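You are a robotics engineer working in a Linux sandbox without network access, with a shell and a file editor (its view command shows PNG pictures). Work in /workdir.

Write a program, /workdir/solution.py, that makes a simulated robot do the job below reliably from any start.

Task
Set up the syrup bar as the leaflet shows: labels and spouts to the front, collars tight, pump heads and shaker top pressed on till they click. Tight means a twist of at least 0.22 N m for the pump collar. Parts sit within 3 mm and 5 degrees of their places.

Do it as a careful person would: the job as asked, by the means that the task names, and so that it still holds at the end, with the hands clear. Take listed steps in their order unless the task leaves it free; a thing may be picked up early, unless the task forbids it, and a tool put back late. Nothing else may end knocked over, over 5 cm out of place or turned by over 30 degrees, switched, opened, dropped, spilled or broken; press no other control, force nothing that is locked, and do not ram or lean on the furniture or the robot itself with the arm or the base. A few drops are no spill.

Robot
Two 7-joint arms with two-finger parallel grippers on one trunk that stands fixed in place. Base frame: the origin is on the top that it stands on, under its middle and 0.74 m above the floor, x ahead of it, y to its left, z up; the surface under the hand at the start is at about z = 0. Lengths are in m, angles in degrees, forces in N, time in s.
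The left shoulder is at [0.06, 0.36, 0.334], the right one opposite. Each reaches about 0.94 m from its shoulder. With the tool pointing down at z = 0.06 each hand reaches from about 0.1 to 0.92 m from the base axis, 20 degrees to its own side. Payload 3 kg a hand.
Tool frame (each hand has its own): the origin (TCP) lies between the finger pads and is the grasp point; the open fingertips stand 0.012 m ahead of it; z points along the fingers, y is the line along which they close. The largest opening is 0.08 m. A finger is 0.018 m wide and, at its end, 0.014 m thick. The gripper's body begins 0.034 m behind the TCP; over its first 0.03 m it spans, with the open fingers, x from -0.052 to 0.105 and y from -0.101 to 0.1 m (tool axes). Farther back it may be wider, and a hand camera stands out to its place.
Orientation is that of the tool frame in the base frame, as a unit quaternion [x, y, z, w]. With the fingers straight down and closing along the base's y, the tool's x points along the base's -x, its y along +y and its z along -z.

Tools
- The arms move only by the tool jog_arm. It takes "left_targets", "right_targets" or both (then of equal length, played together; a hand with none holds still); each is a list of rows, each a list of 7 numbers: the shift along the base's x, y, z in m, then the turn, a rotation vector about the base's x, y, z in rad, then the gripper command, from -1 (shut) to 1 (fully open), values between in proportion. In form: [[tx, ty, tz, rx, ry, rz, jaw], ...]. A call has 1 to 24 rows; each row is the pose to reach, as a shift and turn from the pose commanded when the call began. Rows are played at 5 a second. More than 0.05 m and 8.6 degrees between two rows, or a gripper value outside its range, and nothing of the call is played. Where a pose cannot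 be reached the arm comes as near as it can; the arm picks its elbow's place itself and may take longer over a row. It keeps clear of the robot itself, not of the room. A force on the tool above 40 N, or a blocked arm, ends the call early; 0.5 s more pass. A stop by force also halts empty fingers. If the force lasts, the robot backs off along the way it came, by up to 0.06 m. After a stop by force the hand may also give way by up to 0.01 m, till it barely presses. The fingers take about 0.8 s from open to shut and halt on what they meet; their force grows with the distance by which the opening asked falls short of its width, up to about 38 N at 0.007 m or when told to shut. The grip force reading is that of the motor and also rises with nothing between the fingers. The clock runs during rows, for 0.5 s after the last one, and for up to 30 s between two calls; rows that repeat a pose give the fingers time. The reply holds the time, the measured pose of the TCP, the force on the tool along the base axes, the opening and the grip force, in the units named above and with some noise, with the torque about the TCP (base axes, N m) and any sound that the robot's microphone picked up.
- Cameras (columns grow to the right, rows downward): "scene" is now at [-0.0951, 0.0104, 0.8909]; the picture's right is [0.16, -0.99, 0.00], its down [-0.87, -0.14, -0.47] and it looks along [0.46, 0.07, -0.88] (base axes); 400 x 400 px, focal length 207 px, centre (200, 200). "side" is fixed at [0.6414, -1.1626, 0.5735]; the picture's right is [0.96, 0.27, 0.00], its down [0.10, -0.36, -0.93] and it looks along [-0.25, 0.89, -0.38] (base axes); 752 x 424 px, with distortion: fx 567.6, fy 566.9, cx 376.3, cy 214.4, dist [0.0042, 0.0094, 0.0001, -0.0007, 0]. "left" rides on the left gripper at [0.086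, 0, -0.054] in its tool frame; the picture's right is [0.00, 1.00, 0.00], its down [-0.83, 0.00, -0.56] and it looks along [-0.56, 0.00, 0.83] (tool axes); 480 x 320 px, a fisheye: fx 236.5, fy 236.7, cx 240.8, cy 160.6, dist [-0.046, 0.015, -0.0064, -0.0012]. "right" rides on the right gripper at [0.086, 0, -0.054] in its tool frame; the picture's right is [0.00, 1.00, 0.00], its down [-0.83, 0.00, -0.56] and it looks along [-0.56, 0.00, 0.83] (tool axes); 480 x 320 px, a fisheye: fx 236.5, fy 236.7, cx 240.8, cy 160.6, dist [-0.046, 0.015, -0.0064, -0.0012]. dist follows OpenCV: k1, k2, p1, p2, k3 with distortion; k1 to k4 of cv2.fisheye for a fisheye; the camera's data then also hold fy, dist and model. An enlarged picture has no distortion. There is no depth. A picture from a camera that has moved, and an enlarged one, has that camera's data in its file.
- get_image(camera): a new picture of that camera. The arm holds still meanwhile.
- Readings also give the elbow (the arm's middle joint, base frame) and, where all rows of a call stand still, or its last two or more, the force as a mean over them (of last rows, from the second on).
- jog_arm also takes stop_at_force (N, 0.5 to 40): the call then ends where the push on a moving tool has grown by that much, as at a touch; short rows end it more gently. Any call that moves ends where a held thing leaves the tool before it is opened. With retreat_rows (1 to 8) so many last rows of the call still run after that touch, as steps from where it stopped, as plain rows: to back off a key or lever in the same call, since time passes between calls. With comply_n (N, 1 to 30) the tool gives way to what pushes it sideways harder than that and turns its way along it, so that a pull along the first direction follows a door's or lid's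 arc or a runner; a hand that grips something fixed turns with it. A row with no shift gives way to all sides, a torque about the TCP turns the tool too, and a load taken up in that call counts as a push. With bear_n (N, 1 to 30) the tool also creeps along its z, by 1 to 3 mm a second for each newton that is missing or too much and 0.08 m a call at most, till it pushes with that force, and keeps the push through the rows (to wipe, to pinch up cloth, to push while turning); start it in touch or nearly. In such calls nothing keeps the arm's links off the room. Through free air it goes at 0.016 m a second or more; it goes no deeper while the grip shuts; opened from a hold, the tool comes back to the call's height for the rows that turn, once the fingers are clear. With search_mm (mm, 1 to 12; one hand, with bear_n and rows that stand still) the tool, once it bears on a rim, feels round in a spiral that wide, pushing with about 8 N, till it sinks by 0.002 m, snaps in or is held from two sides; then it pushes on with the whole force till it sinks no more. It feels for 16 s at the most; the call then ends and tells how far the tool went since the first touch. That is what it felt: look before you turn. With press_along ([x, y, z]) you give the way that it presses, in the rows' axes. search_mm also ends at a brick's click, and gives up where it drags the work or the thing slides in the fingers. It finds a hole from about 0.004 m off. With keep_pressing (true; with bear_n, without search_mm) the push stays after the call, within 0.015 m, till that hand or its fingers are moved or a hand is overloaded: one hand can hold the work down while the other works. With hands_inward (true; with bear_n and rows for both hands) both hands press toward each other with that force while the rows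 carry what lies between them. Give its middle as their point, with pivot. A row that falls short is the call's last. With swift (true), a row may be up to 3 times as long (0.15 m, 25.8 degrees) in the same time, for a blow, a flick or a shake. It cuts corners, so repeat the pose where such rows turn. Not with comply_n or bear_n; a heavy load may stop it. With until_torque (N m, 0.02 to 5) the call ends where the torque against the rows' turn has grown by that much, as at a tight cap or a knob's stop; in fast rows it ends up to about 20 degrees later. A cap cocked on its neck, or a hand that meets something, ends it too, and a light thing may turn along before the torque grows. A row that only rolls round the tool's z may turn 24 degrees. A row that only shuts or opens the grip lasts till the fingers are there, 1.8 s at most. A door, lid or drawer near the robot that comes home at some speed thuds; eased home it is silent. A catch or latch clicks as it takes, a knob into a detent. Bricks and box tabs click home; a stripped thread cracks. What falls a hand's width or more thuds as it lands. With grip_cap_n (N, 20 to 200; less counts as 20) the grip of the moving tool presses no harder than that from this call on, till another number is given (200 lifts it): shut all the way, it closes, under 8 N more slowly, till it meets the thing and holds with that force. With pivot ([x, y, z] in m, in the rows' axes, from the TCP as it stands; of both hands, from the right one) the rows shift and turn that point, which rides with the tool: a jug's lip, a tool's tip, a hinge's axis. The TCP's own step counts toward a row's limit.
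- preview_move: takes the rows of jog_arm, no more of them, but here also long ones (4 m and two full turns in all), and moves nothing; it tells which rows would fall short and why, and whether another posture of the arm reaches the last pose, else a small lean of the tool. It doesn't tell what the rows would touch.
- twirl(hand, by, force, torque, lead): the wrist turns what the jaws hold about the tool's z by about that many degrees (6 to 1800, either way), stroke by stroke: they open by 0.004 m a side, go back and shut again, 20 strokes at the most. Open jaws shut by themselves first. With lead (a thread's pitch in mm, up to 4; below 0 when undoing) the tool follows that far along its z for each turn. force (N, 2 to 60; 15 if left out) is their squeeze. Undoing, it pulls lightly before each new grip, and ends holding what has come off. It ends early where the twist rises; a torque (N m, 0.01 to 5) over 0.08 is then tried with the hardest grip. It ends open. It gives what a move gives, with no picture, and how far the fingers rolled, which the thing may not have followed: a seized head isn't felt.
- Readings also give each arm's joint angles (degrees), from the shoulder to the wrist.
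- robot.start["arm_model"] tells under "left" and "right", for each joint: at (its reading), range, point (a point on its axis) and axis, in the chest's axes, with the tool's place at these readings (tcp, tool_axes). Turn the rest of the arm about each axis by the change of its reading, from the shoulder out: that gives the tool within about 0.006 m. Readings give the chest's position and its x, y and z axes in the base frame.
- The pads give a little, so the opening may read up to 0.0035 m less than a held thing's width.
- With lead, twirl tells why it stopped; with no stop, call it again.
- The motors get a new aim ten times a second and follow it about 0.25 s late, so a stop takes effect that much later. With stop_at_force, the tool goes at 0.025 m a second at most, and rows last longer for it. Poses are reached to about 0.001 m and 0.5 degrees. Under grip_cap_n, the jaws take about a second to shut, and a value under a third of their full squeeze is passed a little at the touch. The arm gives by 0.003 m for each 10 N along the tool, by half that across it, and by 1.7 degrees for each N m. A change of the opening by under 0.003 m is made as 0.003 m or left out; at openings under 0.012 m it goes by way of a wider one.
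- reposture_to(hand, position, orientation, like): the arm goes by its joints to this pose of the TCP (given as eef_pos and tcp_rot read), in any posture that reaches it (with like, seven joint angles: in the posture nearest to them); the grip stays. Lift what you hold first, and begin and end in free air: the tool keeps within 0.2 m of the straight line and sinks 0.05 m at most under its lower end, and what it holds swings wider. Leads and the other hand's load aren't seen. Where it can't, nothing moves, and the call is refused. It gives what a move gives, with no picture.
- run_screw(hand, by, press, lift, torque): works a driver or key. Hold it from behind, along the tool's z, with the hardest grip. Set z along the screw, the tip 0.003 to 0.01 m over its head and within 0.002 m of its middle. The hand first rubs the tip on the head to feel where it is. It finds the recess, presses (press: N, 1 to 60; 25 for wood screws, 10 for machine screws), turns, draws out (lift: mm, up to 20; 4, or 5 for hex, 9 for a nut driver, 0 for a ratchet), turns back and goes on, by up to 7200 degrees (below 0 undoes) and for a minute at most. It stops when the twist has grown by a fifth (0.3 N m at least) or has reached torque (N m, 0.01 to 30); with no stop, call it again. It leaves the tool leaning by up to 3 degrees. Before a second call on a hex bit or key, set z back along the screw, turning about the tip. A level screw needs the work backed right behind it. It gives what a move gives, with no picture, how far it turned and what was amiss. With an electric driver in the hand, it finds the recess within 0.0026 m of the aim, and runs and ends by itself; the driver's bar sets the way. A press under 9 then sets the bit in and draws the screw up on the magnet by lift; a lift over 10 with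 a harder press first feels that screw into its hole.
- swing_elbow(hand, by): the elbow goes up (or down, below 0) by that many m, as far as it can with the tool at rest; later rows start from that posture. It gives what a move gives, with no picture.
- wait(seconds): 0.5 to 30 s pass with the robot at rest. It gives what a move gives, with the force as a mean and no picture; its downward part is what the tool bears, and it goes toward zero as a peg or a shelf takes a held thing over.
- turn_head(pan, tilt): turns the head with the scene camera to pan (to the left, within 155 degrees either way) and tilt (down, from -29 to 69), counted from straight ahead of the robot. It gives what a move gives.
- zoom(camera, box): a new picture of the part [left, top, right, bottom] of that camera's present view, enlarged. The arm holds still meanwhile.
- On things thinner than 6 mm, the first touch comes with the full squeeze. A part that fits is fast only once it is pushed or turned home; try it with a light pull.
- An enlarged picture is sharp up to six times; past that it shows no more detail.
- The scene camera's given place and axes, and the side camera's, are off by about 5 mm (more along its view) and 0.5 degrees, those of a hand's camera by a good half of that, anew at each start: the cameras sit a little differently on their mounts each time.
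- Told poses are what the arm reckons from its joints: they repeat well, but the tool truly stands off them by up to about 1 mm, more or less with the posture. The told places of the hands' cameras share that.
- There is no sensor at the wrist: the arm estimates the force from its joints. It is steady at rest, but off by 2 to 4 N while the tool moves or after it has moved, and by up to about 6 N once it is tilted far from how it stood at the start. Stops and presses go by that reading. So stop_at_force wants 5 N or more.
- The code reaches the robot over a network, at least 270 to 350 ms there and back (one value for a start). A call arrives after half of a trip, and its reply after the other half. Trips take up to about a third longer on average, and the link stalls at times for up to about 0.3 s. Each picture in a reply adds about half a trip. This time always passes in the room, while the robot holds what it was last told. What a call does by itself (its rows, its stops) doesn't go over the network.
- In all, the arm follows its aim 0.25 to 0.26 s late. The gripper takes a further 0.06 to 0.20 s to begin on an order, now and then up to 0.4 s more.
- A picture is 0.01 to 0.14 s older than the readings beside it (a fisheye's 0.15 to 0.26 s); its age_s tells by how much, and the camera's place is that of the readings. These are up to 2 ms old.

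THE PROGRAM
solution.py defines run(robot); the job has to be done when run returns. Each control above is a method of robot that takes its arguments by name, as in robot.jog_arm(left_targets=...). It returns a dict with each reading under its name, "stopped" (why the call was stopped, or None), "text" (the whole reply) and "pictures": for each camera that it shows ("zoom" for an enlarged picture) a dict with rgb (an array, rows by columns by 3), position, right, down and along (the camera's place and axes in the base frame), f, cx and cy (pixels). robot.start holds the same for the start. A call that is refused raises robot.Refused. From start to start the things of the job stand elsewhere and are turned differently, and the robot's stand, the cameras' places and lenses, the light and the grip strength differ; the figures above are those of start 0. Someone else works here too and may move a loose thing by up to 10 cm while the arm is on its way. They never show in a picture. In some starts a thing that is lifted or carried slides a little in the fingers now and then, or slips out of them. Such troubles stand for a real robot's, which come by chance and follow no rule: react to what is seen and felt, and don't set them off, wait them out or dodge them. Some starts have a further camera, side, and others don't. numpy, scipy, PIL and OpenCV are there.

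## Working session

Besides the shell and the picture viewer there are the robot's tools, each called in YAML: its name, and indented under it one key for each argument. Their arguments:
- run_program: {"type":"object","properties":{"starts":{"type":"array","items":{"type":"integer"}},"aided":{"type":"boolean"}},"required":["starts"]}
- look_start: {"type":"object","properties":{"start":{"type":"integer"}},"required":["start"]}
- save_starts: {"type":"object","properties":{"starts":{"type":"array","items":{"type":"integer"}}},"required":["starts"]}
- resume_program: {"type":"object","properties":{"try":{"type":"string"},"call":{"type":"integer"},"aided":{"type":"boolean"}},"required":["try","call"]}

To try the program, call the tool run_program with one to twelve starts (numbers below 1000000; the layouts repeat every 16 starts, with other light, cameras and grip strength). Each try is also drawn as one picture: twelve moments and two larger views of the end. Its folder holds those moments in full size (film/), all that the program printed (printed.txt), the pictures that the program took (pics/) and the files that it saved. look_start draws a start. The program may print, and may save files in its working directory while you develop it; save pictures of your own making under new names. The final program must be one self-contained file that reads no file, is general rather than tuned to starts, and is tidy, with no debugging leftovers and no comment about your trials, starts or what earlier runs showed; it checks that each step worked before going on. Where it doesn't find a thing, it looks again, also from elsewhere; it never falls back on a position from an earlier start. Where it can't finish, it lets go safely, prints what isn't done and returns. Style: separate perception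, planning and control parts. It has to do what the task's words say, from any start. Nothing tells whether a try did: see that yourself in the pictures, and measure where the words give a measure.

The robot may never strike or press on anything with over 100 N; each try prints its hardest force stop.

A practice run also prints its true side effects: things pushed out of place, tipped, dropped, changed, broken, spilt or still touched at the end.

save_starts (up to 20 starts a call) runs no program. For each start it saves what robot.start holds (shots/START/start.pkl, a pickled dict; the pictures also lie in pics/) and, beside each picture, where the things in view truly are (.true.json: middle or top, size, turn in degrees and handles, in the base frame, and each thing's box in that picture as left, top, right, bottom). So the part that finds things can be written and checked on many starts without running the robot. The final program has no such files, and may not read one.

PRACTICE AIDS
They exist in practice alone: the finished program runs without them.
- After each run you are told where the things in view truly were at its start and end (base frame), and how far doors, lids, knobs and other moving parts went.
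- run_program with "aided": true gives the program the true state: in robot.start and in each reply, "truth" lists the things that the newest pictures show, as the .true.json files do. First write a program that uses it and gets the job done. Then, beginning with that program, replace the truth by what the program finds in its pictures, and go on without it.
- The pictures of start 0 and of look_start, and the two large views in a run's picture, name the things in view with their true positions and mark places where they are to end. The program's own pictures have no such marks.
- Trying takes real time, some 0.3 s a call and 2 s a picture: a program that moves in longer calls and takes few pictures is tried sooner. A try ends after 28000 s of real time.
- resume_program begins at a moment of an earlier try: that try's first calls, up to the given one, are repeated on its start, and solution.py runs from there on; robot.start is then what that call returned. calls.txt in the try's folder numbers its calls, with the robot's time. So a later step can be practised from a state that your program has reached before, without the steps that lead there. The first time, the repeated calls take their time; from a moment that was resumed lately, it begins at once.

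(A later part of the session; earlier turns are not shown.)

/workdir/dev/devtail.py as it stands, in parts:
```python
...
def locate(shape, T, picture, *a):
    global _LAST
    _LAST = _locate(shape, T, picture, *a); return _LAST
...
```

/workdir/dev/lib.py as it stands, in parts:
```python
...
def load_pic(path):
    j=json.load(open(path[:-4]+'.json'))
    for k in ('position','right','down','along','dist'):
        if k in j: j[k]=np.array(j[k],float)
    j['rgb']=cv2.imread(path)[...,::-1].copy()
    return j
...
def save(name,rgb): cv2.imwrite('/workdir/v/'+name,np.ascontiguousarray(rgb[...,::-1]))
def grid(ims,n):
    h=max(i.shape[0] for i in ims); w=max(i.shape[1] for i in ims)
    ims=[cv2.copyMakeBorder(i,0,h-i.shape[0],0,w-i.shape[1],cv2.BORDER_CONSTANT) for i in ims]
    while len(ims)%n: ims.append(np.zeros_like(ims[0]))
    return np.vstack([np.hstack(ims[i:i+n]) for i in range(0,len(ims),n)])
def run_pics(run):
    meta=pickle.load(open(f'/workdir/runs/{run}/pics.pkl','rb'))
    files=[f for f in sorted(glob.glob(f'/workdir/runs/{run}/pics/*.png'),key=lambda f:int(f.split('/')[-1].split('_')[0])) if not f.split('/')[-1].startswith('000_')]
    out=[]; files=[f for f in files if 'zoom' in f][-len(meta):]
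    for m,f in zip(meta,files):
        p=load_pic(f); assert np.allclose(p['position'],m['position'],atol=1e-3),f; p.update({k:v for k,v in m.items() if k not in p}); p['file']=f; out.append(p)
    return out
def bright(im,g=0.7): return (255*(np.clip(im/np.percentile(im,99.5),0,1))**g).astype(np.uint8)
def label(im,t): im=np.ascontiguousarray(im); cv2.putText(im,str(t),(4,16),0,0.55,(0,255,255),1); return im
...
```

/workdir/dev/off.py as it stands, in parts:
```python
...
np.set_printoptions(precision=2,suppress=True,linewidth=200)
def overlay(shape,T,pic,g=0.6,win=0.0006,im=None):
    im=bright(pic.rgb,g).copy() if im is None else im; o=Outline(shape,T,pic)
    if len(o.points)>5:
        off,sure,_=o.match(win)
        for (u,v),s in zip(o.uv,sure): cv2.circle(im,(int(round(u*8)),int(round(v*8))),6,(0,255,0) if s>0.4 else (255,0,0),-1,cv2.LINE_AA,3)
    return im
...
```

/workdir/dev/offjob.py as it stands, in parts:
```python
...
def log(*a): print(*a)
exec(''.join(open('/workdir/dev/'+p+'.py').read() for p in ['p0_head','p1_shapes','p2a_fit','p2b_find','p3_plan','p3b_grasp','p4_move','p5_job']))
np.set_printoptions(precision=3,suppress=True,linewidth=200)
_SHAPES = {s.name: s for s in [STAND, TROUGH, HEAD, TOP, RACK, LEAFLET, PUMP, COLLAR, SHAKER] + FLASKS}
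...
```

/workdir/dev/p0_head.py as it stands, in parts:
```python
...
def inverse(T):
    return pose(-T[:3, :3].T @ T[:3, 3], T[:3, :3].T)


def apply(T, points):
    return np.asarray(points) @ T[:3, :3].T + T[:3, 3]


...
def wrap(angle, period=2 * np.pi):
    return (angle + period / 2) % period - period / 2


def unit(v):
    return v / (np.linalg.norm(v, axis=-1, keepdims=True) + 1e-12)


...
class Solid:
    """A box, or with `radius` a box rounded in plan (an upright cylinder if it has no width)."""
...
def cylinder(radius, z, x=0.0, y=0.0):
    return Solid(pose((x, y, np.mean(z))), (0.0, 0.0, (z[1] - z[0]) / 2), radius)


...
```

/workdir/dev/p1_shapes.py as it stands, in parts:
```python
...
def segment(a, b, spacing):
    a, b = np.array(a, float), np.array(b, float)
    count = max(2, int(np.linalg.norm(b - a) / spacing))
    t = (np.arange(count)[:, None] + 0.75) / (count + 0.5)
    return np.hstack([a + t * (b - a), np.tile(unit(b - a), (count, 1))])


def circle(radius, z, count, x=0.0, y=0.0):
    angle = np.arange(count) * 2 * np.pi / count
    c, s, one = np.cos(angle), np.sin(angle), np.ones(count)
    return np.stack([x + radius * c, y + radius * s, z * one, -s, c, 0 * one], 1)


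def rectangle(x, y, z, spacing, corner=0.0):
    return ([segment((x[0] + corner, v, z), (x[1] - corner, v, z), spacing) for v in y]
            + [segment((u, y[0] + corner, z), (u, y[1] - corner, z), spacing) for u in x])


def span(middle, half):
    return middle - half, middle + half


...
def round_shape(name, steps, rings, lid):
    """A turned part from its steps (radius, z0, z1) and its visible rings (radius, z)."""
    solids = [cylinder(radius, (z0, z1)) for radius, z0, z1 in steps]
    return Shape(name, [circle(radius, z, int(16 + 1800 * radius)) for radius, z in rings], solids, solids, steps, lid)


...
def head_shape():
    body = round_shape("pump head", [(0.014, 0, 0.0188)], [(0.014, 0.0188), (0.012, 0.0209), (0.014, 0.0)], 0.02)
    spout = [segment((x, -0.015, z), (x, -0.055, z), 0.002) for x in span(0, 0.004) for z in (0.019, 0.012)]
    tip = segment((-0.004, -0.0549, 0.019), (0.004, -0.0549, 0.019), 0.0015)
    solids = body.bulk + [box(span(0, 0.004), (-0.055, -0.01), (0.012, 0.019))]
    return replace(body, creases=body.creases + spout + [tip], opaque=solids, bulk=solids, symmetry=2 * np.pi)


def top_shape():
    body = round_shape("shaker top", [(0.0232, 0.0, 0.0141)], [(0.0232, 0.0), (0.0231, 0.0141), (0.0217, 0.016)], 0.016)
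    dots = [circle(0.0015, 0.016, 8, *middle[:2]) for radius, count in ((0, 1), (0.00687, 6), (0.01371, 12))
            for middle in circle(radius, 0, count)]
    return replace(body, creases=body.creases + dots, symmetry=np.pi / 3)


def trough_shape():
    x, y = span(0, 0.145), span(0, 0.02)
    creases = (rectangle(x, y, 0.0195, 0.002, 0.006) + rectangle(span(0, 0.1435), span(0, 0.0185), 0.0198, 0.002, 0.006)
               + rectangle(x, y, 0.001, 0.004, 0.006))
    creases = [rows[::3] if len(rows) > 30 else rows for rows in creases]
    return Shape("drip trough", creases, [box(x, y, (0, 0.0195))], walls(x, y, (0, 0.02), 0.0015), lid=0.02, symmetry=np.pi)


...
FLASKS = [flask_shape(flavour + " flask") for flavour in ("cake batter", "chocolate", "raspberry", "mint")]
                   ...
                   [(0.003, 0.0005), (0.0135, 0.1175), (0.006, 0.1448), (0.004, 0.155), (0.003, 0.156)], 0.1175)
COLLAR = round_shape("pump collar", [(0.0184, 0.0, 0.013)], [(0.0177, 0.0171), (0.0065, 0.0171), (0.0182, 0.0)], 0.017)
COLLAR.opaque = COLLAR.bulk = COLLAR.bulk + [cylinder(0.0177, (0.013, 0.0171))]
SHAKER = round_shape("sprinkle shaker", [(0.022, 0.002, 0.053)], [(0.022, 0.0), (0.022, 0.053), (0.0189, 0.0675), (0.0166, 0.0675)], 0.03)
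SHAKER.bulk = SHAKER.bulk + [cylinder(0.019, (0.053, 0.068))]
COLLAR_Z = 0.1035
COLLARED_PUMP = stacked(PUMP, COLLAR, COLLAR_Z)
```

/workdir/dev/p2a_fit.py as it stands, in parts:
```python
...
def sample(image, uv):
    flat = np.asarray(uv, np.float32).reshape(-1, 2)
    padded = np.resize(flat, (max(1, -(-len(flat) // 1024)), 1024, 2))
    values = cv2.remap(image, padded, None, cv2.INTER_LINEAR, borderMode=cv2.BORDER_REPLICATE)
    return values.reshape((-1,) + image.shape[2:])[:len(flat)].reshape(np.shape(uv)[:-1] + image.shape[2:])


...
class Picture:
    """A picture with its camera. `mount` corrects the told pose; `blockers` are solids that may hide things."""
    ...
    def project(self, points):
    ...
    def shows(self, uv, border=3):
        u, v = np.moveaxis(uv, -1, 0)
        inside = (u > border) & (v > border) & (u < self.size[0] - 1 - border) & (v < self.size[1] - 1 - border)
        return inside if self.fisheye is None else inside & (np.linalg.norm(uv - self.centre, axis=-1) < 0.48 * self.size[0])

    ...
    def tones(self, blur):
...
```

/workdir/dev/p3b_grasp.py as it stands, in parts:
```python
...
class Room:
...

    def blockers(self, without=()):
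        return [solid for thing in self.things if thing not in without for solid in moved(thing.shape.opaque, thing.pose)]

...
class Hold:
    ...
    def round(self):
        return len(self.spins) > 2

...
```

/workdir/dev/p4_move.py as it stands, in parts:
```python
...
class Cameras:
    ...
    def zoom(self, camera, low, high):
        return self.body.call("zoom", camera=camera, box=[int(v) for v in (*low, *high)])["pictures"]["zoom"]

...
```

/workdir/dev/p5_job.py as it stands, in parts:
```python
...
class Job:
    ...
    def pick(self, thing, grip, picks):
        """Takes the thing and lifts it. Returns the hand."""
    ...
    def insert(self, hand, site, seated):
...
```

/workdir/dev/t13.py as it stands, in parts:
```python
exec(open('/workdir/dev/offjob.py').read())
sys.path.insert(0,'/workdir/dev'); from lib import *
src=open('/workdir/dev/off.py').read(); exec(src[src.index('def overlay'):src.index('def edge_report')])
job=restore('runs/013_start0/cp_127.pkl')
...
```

```bash
cd /workdir; cat > dev/fitlib.py <<'EOF'
exec(open('/workdir/dev/offjob.py').read())
sys.path.insert(0,'/workdir/dev'); from lib import *
_src=open('/workdir/dev/off.py').read(); exec(_src[_src.index('def overlay'):])
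CEN = {'stand': (0, 0, .022), 'drip trough': (0, 0, .01), 'pump': (0, 0, .078), 'pump collar': (0, 0, .0085), 'pump head': (0, -.0205, .0105), 'sprinkle shaker': (0, 0, .034), 'shaker top': (0, 0, .008)}
def fits(run, pick=lambda f: True):
    F=[f for f in pickle.load(open(f'/workdir/runs/{run}/fits.pkl','rb')) if pick(f)]
    meta=pickle.load(open(f'/workdir/runs/{run}/pics.pkl','rb'))
    files=[f for f in sorted(glob.glob(f'/workdir/runs/{run}/pics/*zoom.png'),key=lambda f:int(f.split('/')[-1].split('_')[0])) if not f.split('/')[-1].startswith('000_')][-len(meta):]
    byn={m['n']:f for m,f in zip(meta,files)}
    for f in F:
        p=Picture(load_pic(byn[f['n']]),f['camera'],blockers=[Solid(*b) for b in f['blockers']]); p.pose=f['eye']; f['pic']=p; f['S']=_SHAPES[f['shape']]; f['run']=run
    return F
def err(f,T):
    t=f['truth']
    return (apply(T,CEN.get(f['shape'],(0,0,.0675)))-t['centre'])*1000 if t else np.full(3,np.nan)
EOF
cat > dev/t14.py <<'EOF'
exec(open('/workdir/dev/fitlib.py').read())
F=fits('019_start0',lambda f:'shaker' in f['shape'])
save('a.png',grid([label(overlay(f['S'],f['fit'],f['pic'],.8),f['n']) for f in F if f['n'] in (388,391,397,403,410,416)][:6],3))
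EOF
python3 dev/t14.py
```

```text
(no output)
```

View /workdir/v/a.png

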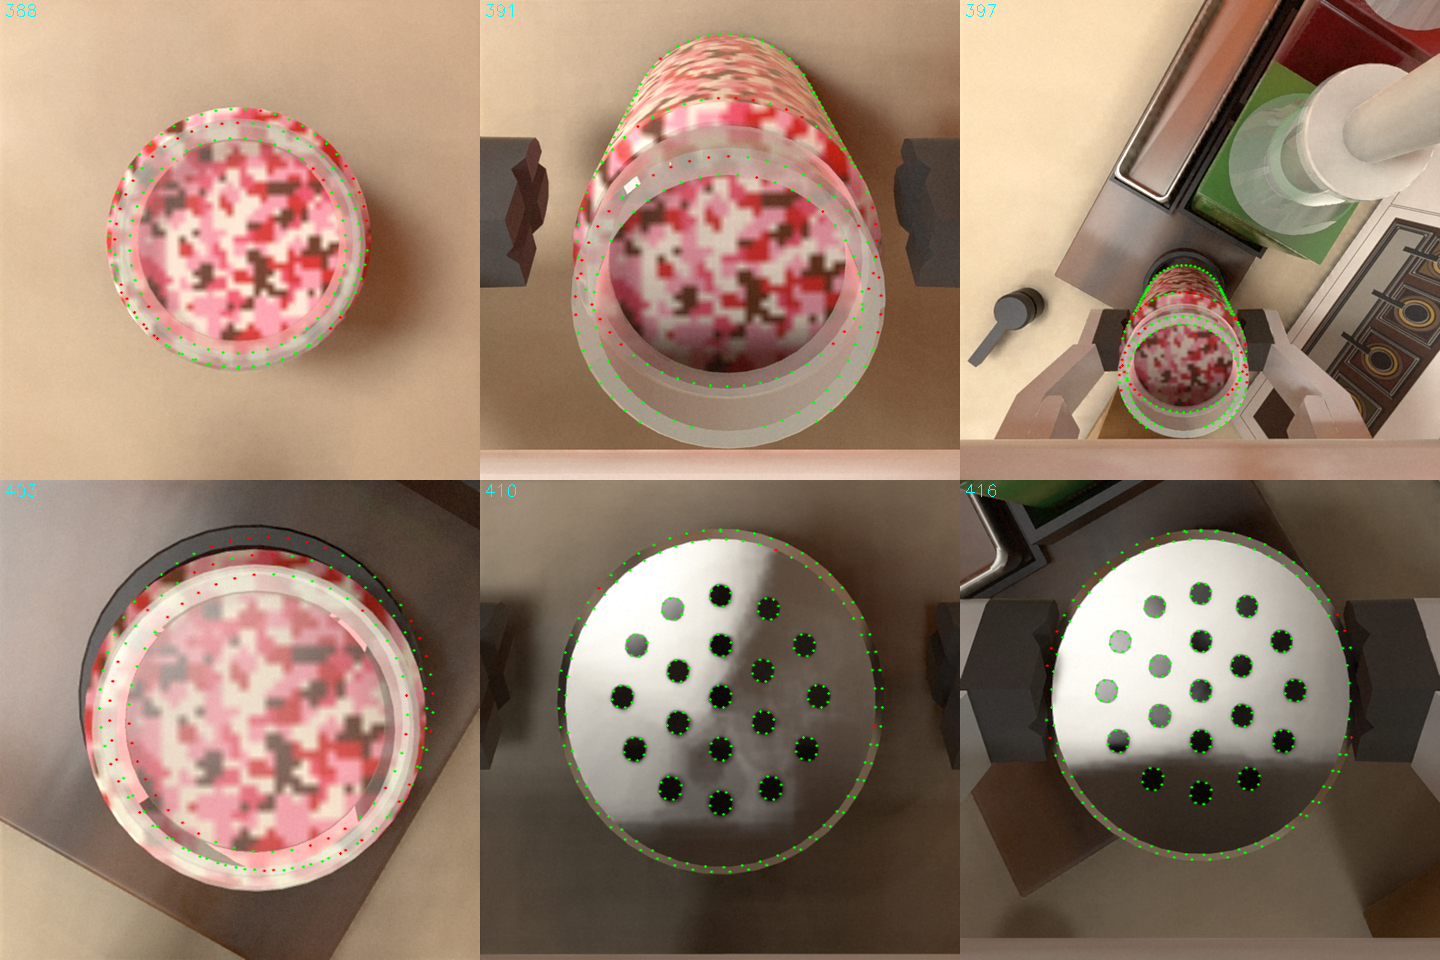

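```bash
cd /workdir; cat > dev/t14.py <<'EOF'
exec(open('/workdir/dev/fitlib.py').read())
F=fits('019_start0',lambda f:'sprinkle' in f['shape'] and f['n'] in (388,391,397,403))
body=round_shape("s", [(0.022, 0.002, 0.053)], [(0.022, 0.0), (0.022, 0.053)], 0.03)
rs=np.arange(.014,.0235,.0002); zs=np.arange(.046,.072,.0005); S=np.zeros((len(F),len(zs),len(rs)))
for k,f in enumerate(F):
    T=f['fit'] if f['n']!=403 else locate(body,f['T'],f['pic'],.003).pose; f['P']=T; print(f['n'],err(f,T))
    pic=f['pic']; E=pic.tones(1.0).edges
    for i,z in enumerate(zs):
        for j,r in enumerate(rs):
            c=circle(r,z,120); P=apply(T,c[:,:3]); uv=pic.project(P); al=unit(pic.project(P+1e-5*c[:,3:]@T[:3,:3].T)-uv); nx,ny=al[:,1],-al[:,0]
            S[k,i,j]=(sample(E,uv)*np.c_[nx*nx-ny*ny,2*nx*ny]).sum(1).mean()
M=S.mean(0); pk=(M==ndimage.maximum_filter(M,5))
for i,j in sorted(zip(*np.nonzero(pk)),key=lambda ij:-M[ij])[:8]: print(round(rs[j]*1000,1),round(zs[i]*1000,1),round(M[i,j],2),S[:,i,j].round(2))
ims=[cv2.resize(cv2.applyColorMap((np.clip(s[::-1]/.7,0,1)*255).astype(np.uint8),2)[...,::-1],None,fx=6,fy=7,interpolation=0) for s in [*S,M]]
save('a.png',np.vstack([grid(ims,5)[:,:1440],np.hstack([cv2.resize(bright(f['pic'].rgb,1.3),(360,360)) for f in F])]))
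EOF
python3 dev/t14.py
```

```text
388 [ 0.237 -0.478 -0.016]
391 [ 0.508 -0.203  0.157]
397 [ 0.136 -0.446  0.731]
403 [-1.523  1.725 -0.019]
16.6 67.5 0.45 [0.52 0.49 0.61 0.17]
19.6 66.5 0.44 [0.42 0.54 0.66 0.16]
16.4 57.5 0.41 [0.35 0.51 0.64 0.14]
22.2 55.0 0.4 [0.56 0.38 0.44 0.24]
18.8 57.5 0.36 [0.34 0.46 0.46 0.18]
22.2 53.0 0.34 [0.41 0.3  0.37 0.27]
18.8 67.5 0.33 [0.44 0.32 0.41 0.16]
22.8 49.0 0.3 [0.37 0.26 0.37 0.21]
```

View /workdir/v/a.png

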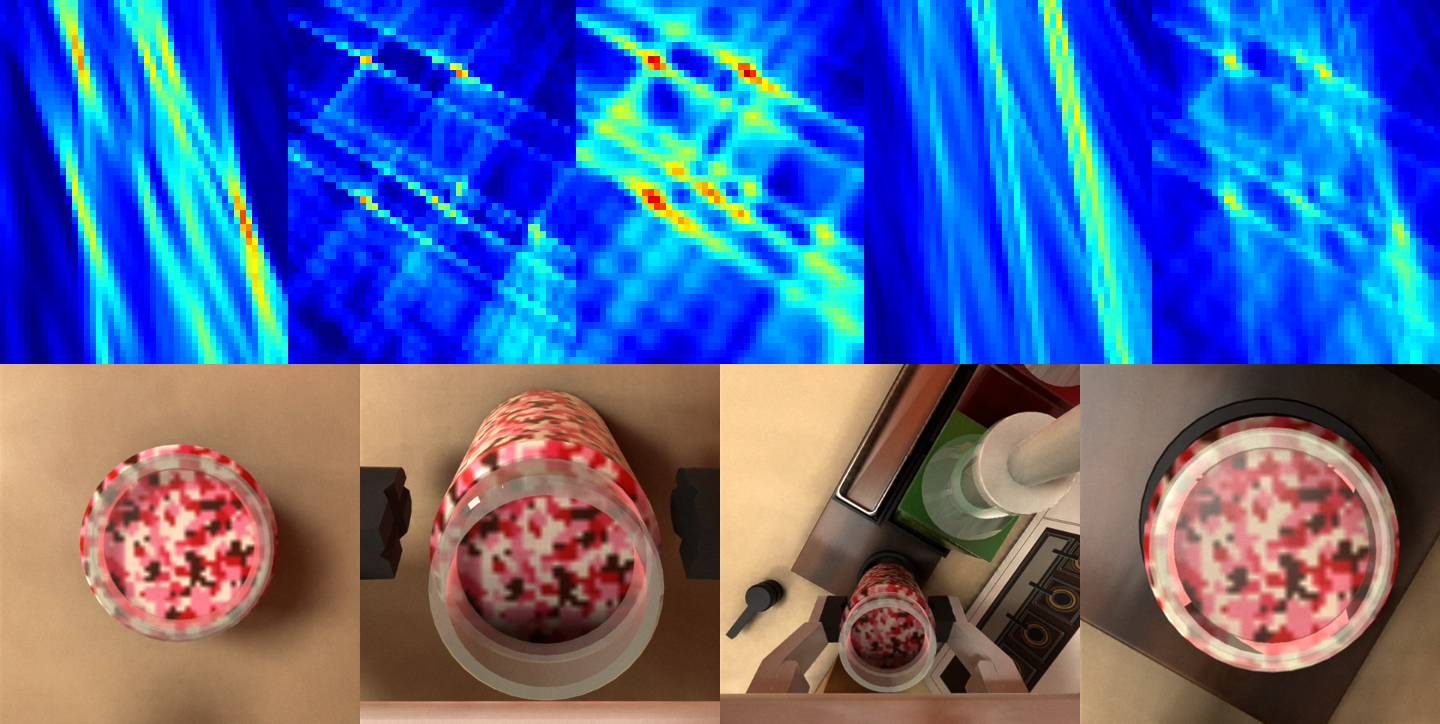

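```bash
cd /workdir; python3 - <<'EOF'
s=open('dev/p1_shapes.py').read()
a=s.index('SHAKER = round_shape'); b=s.index('COLLAR_Z =')
s=s[:a]+'''SHAKER = round_shape("sprinkle shaker", [(0.022, 0.002, 0.0547)],
                     [(0.022, 0.0), (0.022, 0.0547), (0.0188, 0.0575), (0.0165, 0.0575), (0.0196, 0.0666), (0.0166, 0.0676)], 0.03)
SHAKER.bulk = SHAKER.bulk + [cylinder(0.0196, (0.054, 0.068))]
'''+s[b:]
open('dev/p1_shapes.py','w').write(s)
EOF
cat > dev/t15.py <<'EOF'
exec(open('/workdir/dev/fitlib.py').read())
for f in fits('019_start0',lambda f:'sprinkle' in f['shape'] and f['kind']=='rest' and f['n']<410):
    r=locate(SHAKER,f['T'],f['pic'],*f['args']); print(f['n'],round(r.support,2),err(f,r.pose))
F=fits('015_start0',lambda f:'flask' in f['shape'])
print([(f['n'],f['shape'][:4],round(f['support'],2)) for f in F])
ims=[]
for f in F:
    if f['n'] in (167,170,177,197,221,244):
        ims.append(label(overlay(f['S'],f['fit'],f['pic'],1.0),f['n']))
save('a.png',grid(ims,3))
EOF
python3 dev/t15.py
```

```text
388 0.68 [ 0.227 -0.384  0.016]
391 0.7 [ 0.478 -0.187  0.122]
403 0.63 [ 0.507 -1.216  0.186]
[(164, 'mint', np.float64(0.49)), (167, 'mint', np.float64(0.63)), (170, 'mint', np.float64(0.46)), (177, 'mint', np.float64(0.66)), (180, 'mint', np.float64(0.62)), (186, 'mint', np.float64(0.52)), (197, 'cake', np.float64(0.58)), (200, 'cake', np.float64(0.55)), (220, 'choc', np.float64(0.7)), (223, 'choc', np.float64(0.6)), (244, 'rasp', np.float64(0.71)), (247, 'rasp', np.float64(0.62)), (264, 'mint', np.float64(0.66)), (267, 'mint', np.float64(0.5))]
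```

View /workdir/v/a.png

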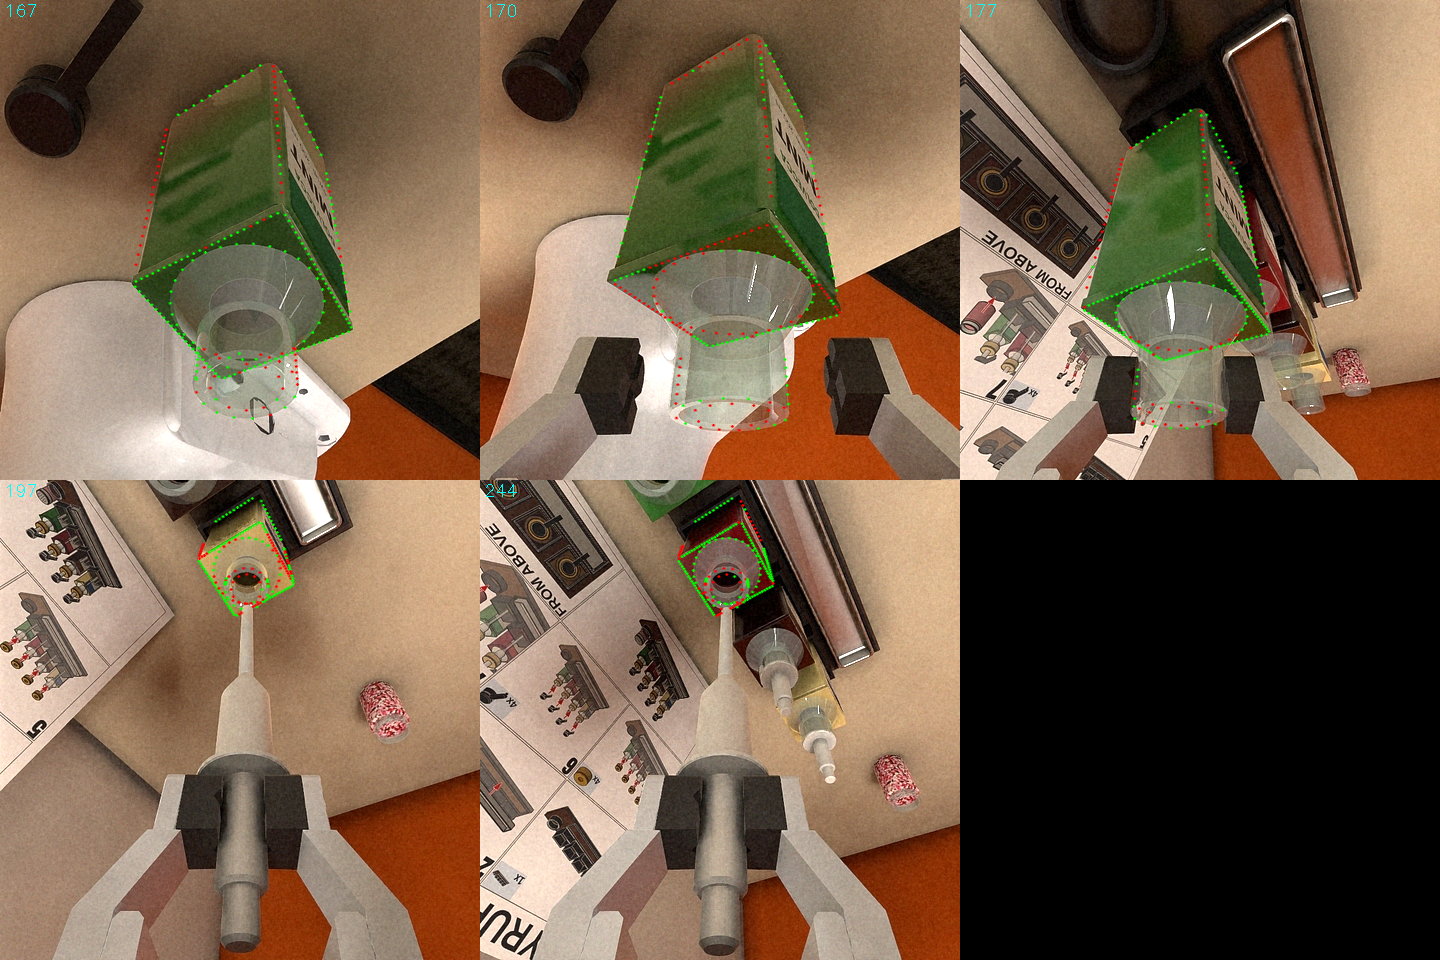

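```bash
cd /workdir; cat > dev/t15.py <<'EOF'
exec(open('/workdir/dev/fitlib.py').read())
F=fits('015_start0',lambda f:'flask' in f['shape'] and f['n'] in (164,167,170,177,180,186,200,223,247,267))
side=span(0,.0245)
top=replace(FLASKS[0],creases=rectangle(side, side, 0.103, 0.002)+[circle(0.0135, 0.1346, 16), circle(0.0096, 0.1346, 12), circle(0.0232, 0.103, 32)])
def agree(f,rows,vis=True):
    T,pic=f['P'],f['pic']; P=apply(T,rows[:,:3]); uv=pic.project(P); al=unit(pic.project(P+1e-5*rows[:,3:]@T[:3,:3].T)-uv); nx,ny=al[:,1],-al[:,0]
    return ((sample(pic.tones(1.0).edges,uv)*np.c_[nx*nx-ny*ny,2*nx*ny]).sum(1)*pic.shows(uv)).mean()
for f in F:
    f['P']=locate(top,f['fit'],f['pic'],.003,.02).pose if f['kind']=='rest' else f['fit']; print(f['n'],err(f,f['P']),(f['P']-f['fit'])[:3,3]*1000)
def scan(name,A,B,make):
    M=np.array([[np.mean([agree(f,make(f,a,b)) for f in F]) for a in A] for b in B]); pk=(M==ndimage.maximum_filter(M,5))
    print(name,[(round(A[j]*1000,1).item(),round(B[i]*1000,1).item(),round(M[i,j],2).item()) for i,j in sorted(zip(*np.nonzero(pk)),key=lambda ij:-M[ij])[:8]])
def sil(f,h,c):
    e=apply(inverse(f['P']),f['pic'].eye)[:2]; C=np.array([(x,y) for x in (-1,1) for y in (-1,1)])*(h-c); pts=[]
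    for m in C:
        d=e-m
        for s in (-1,1):
            a=np.arctan2(d[1],d[0])+s*np.arccos(c/np.hypot(*d)); pts.append(m+c*np.array([np.cos(a),np.sin(a)]))
    pts=np.array(pts); ang=wrap(np.arctan2(*(pts-e).T[::-1])-np.arctan2(*(-e)[::-1]))
    return np.vstack([segment((*pts[k],.035),(*pts[k],.095),.003) for k in (ang.argmin(),ang.argmax())])
scan('sil',np.arange(.023,.026,.0002),np.arange(0.0001,.008,.0005),sil)
def near(f,h,z,c=.005):
    e=apply(inverse(f['P']),f['pic'].eye)[:2]
    return np.vstack([r for r in rectangle(span(0,h),span(0,h),z,.002,c) if (m:=r[:,:2].mean(0))@(e-m)>0 or z>.1025])
scan('square',np.arange(.021,.026,.00025),np.arange(.094,.107,.0005),near)
scan('foot',np.arange(.022,.0265,.00025),np.arange(-.002,.008,.0005),near)
scan('ring',np.arange(.008,.025,.0003),np.arange(.1,.137,.0007),lambda f,r,z:circle(r,z,60))
EOF
python3 dev/t15.py
```

```text
164 [-1.34   1.765 -0.743] [-0.042  0.198 -0.173]
167 [-0.868  0.933 -0.415] [ 0.161 -0.139  0.122]
170 [-1.711  1.919 -0.102] [ 0.833 -0.123  0.321]
177 [-0.715  1.172  0.706] [0. 0. 0.]
180 [-0.576  1.515 -0.137] [0. 0. 0.]
186 [-0.678  1.391 -0.453] [-0.094 -0.006  0.043]
200 [-0.304  1.076 -0.365] [ 0.027 -0.043  0.062]
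223 [-0.361  0.443 -0.548] [ 0.106 -0.044 -0.037]
247 [-1.089  1.003 -0.484] [ 0.112 -0.049 -0.002]
267 [-0.603  1.105 -0.552] [ 0.027  0.009 -0.033]
sil [(25.8, 7.6, 0.54), (23.6, 0.1, 0.36)]
square [(24.5, 103.0, 0.53), (24.0, 98.0, 0.41), (24.8, 94.5, 0.29), (21.8, 96.0, 0.26), (22.0, 100.5, 0.24)]
foot [(25.5, 1.5, 0.35), (23.2, 4.0, 0.24), (22.8, 1.0, 0.23), (22.5, -2.0, 0.22)]
ring [(23.0, 102.8, 0.48), (10.7, 115.4, 0.39), (14.0, 134.3, 0.29), (10.7, 133.6, 0.23), (14.0, 116.1, 0.21), (11.6, 102.8, 0.13), (14.3, 119.6, 0.09), (14.0, 121.7, 0.09)]
```

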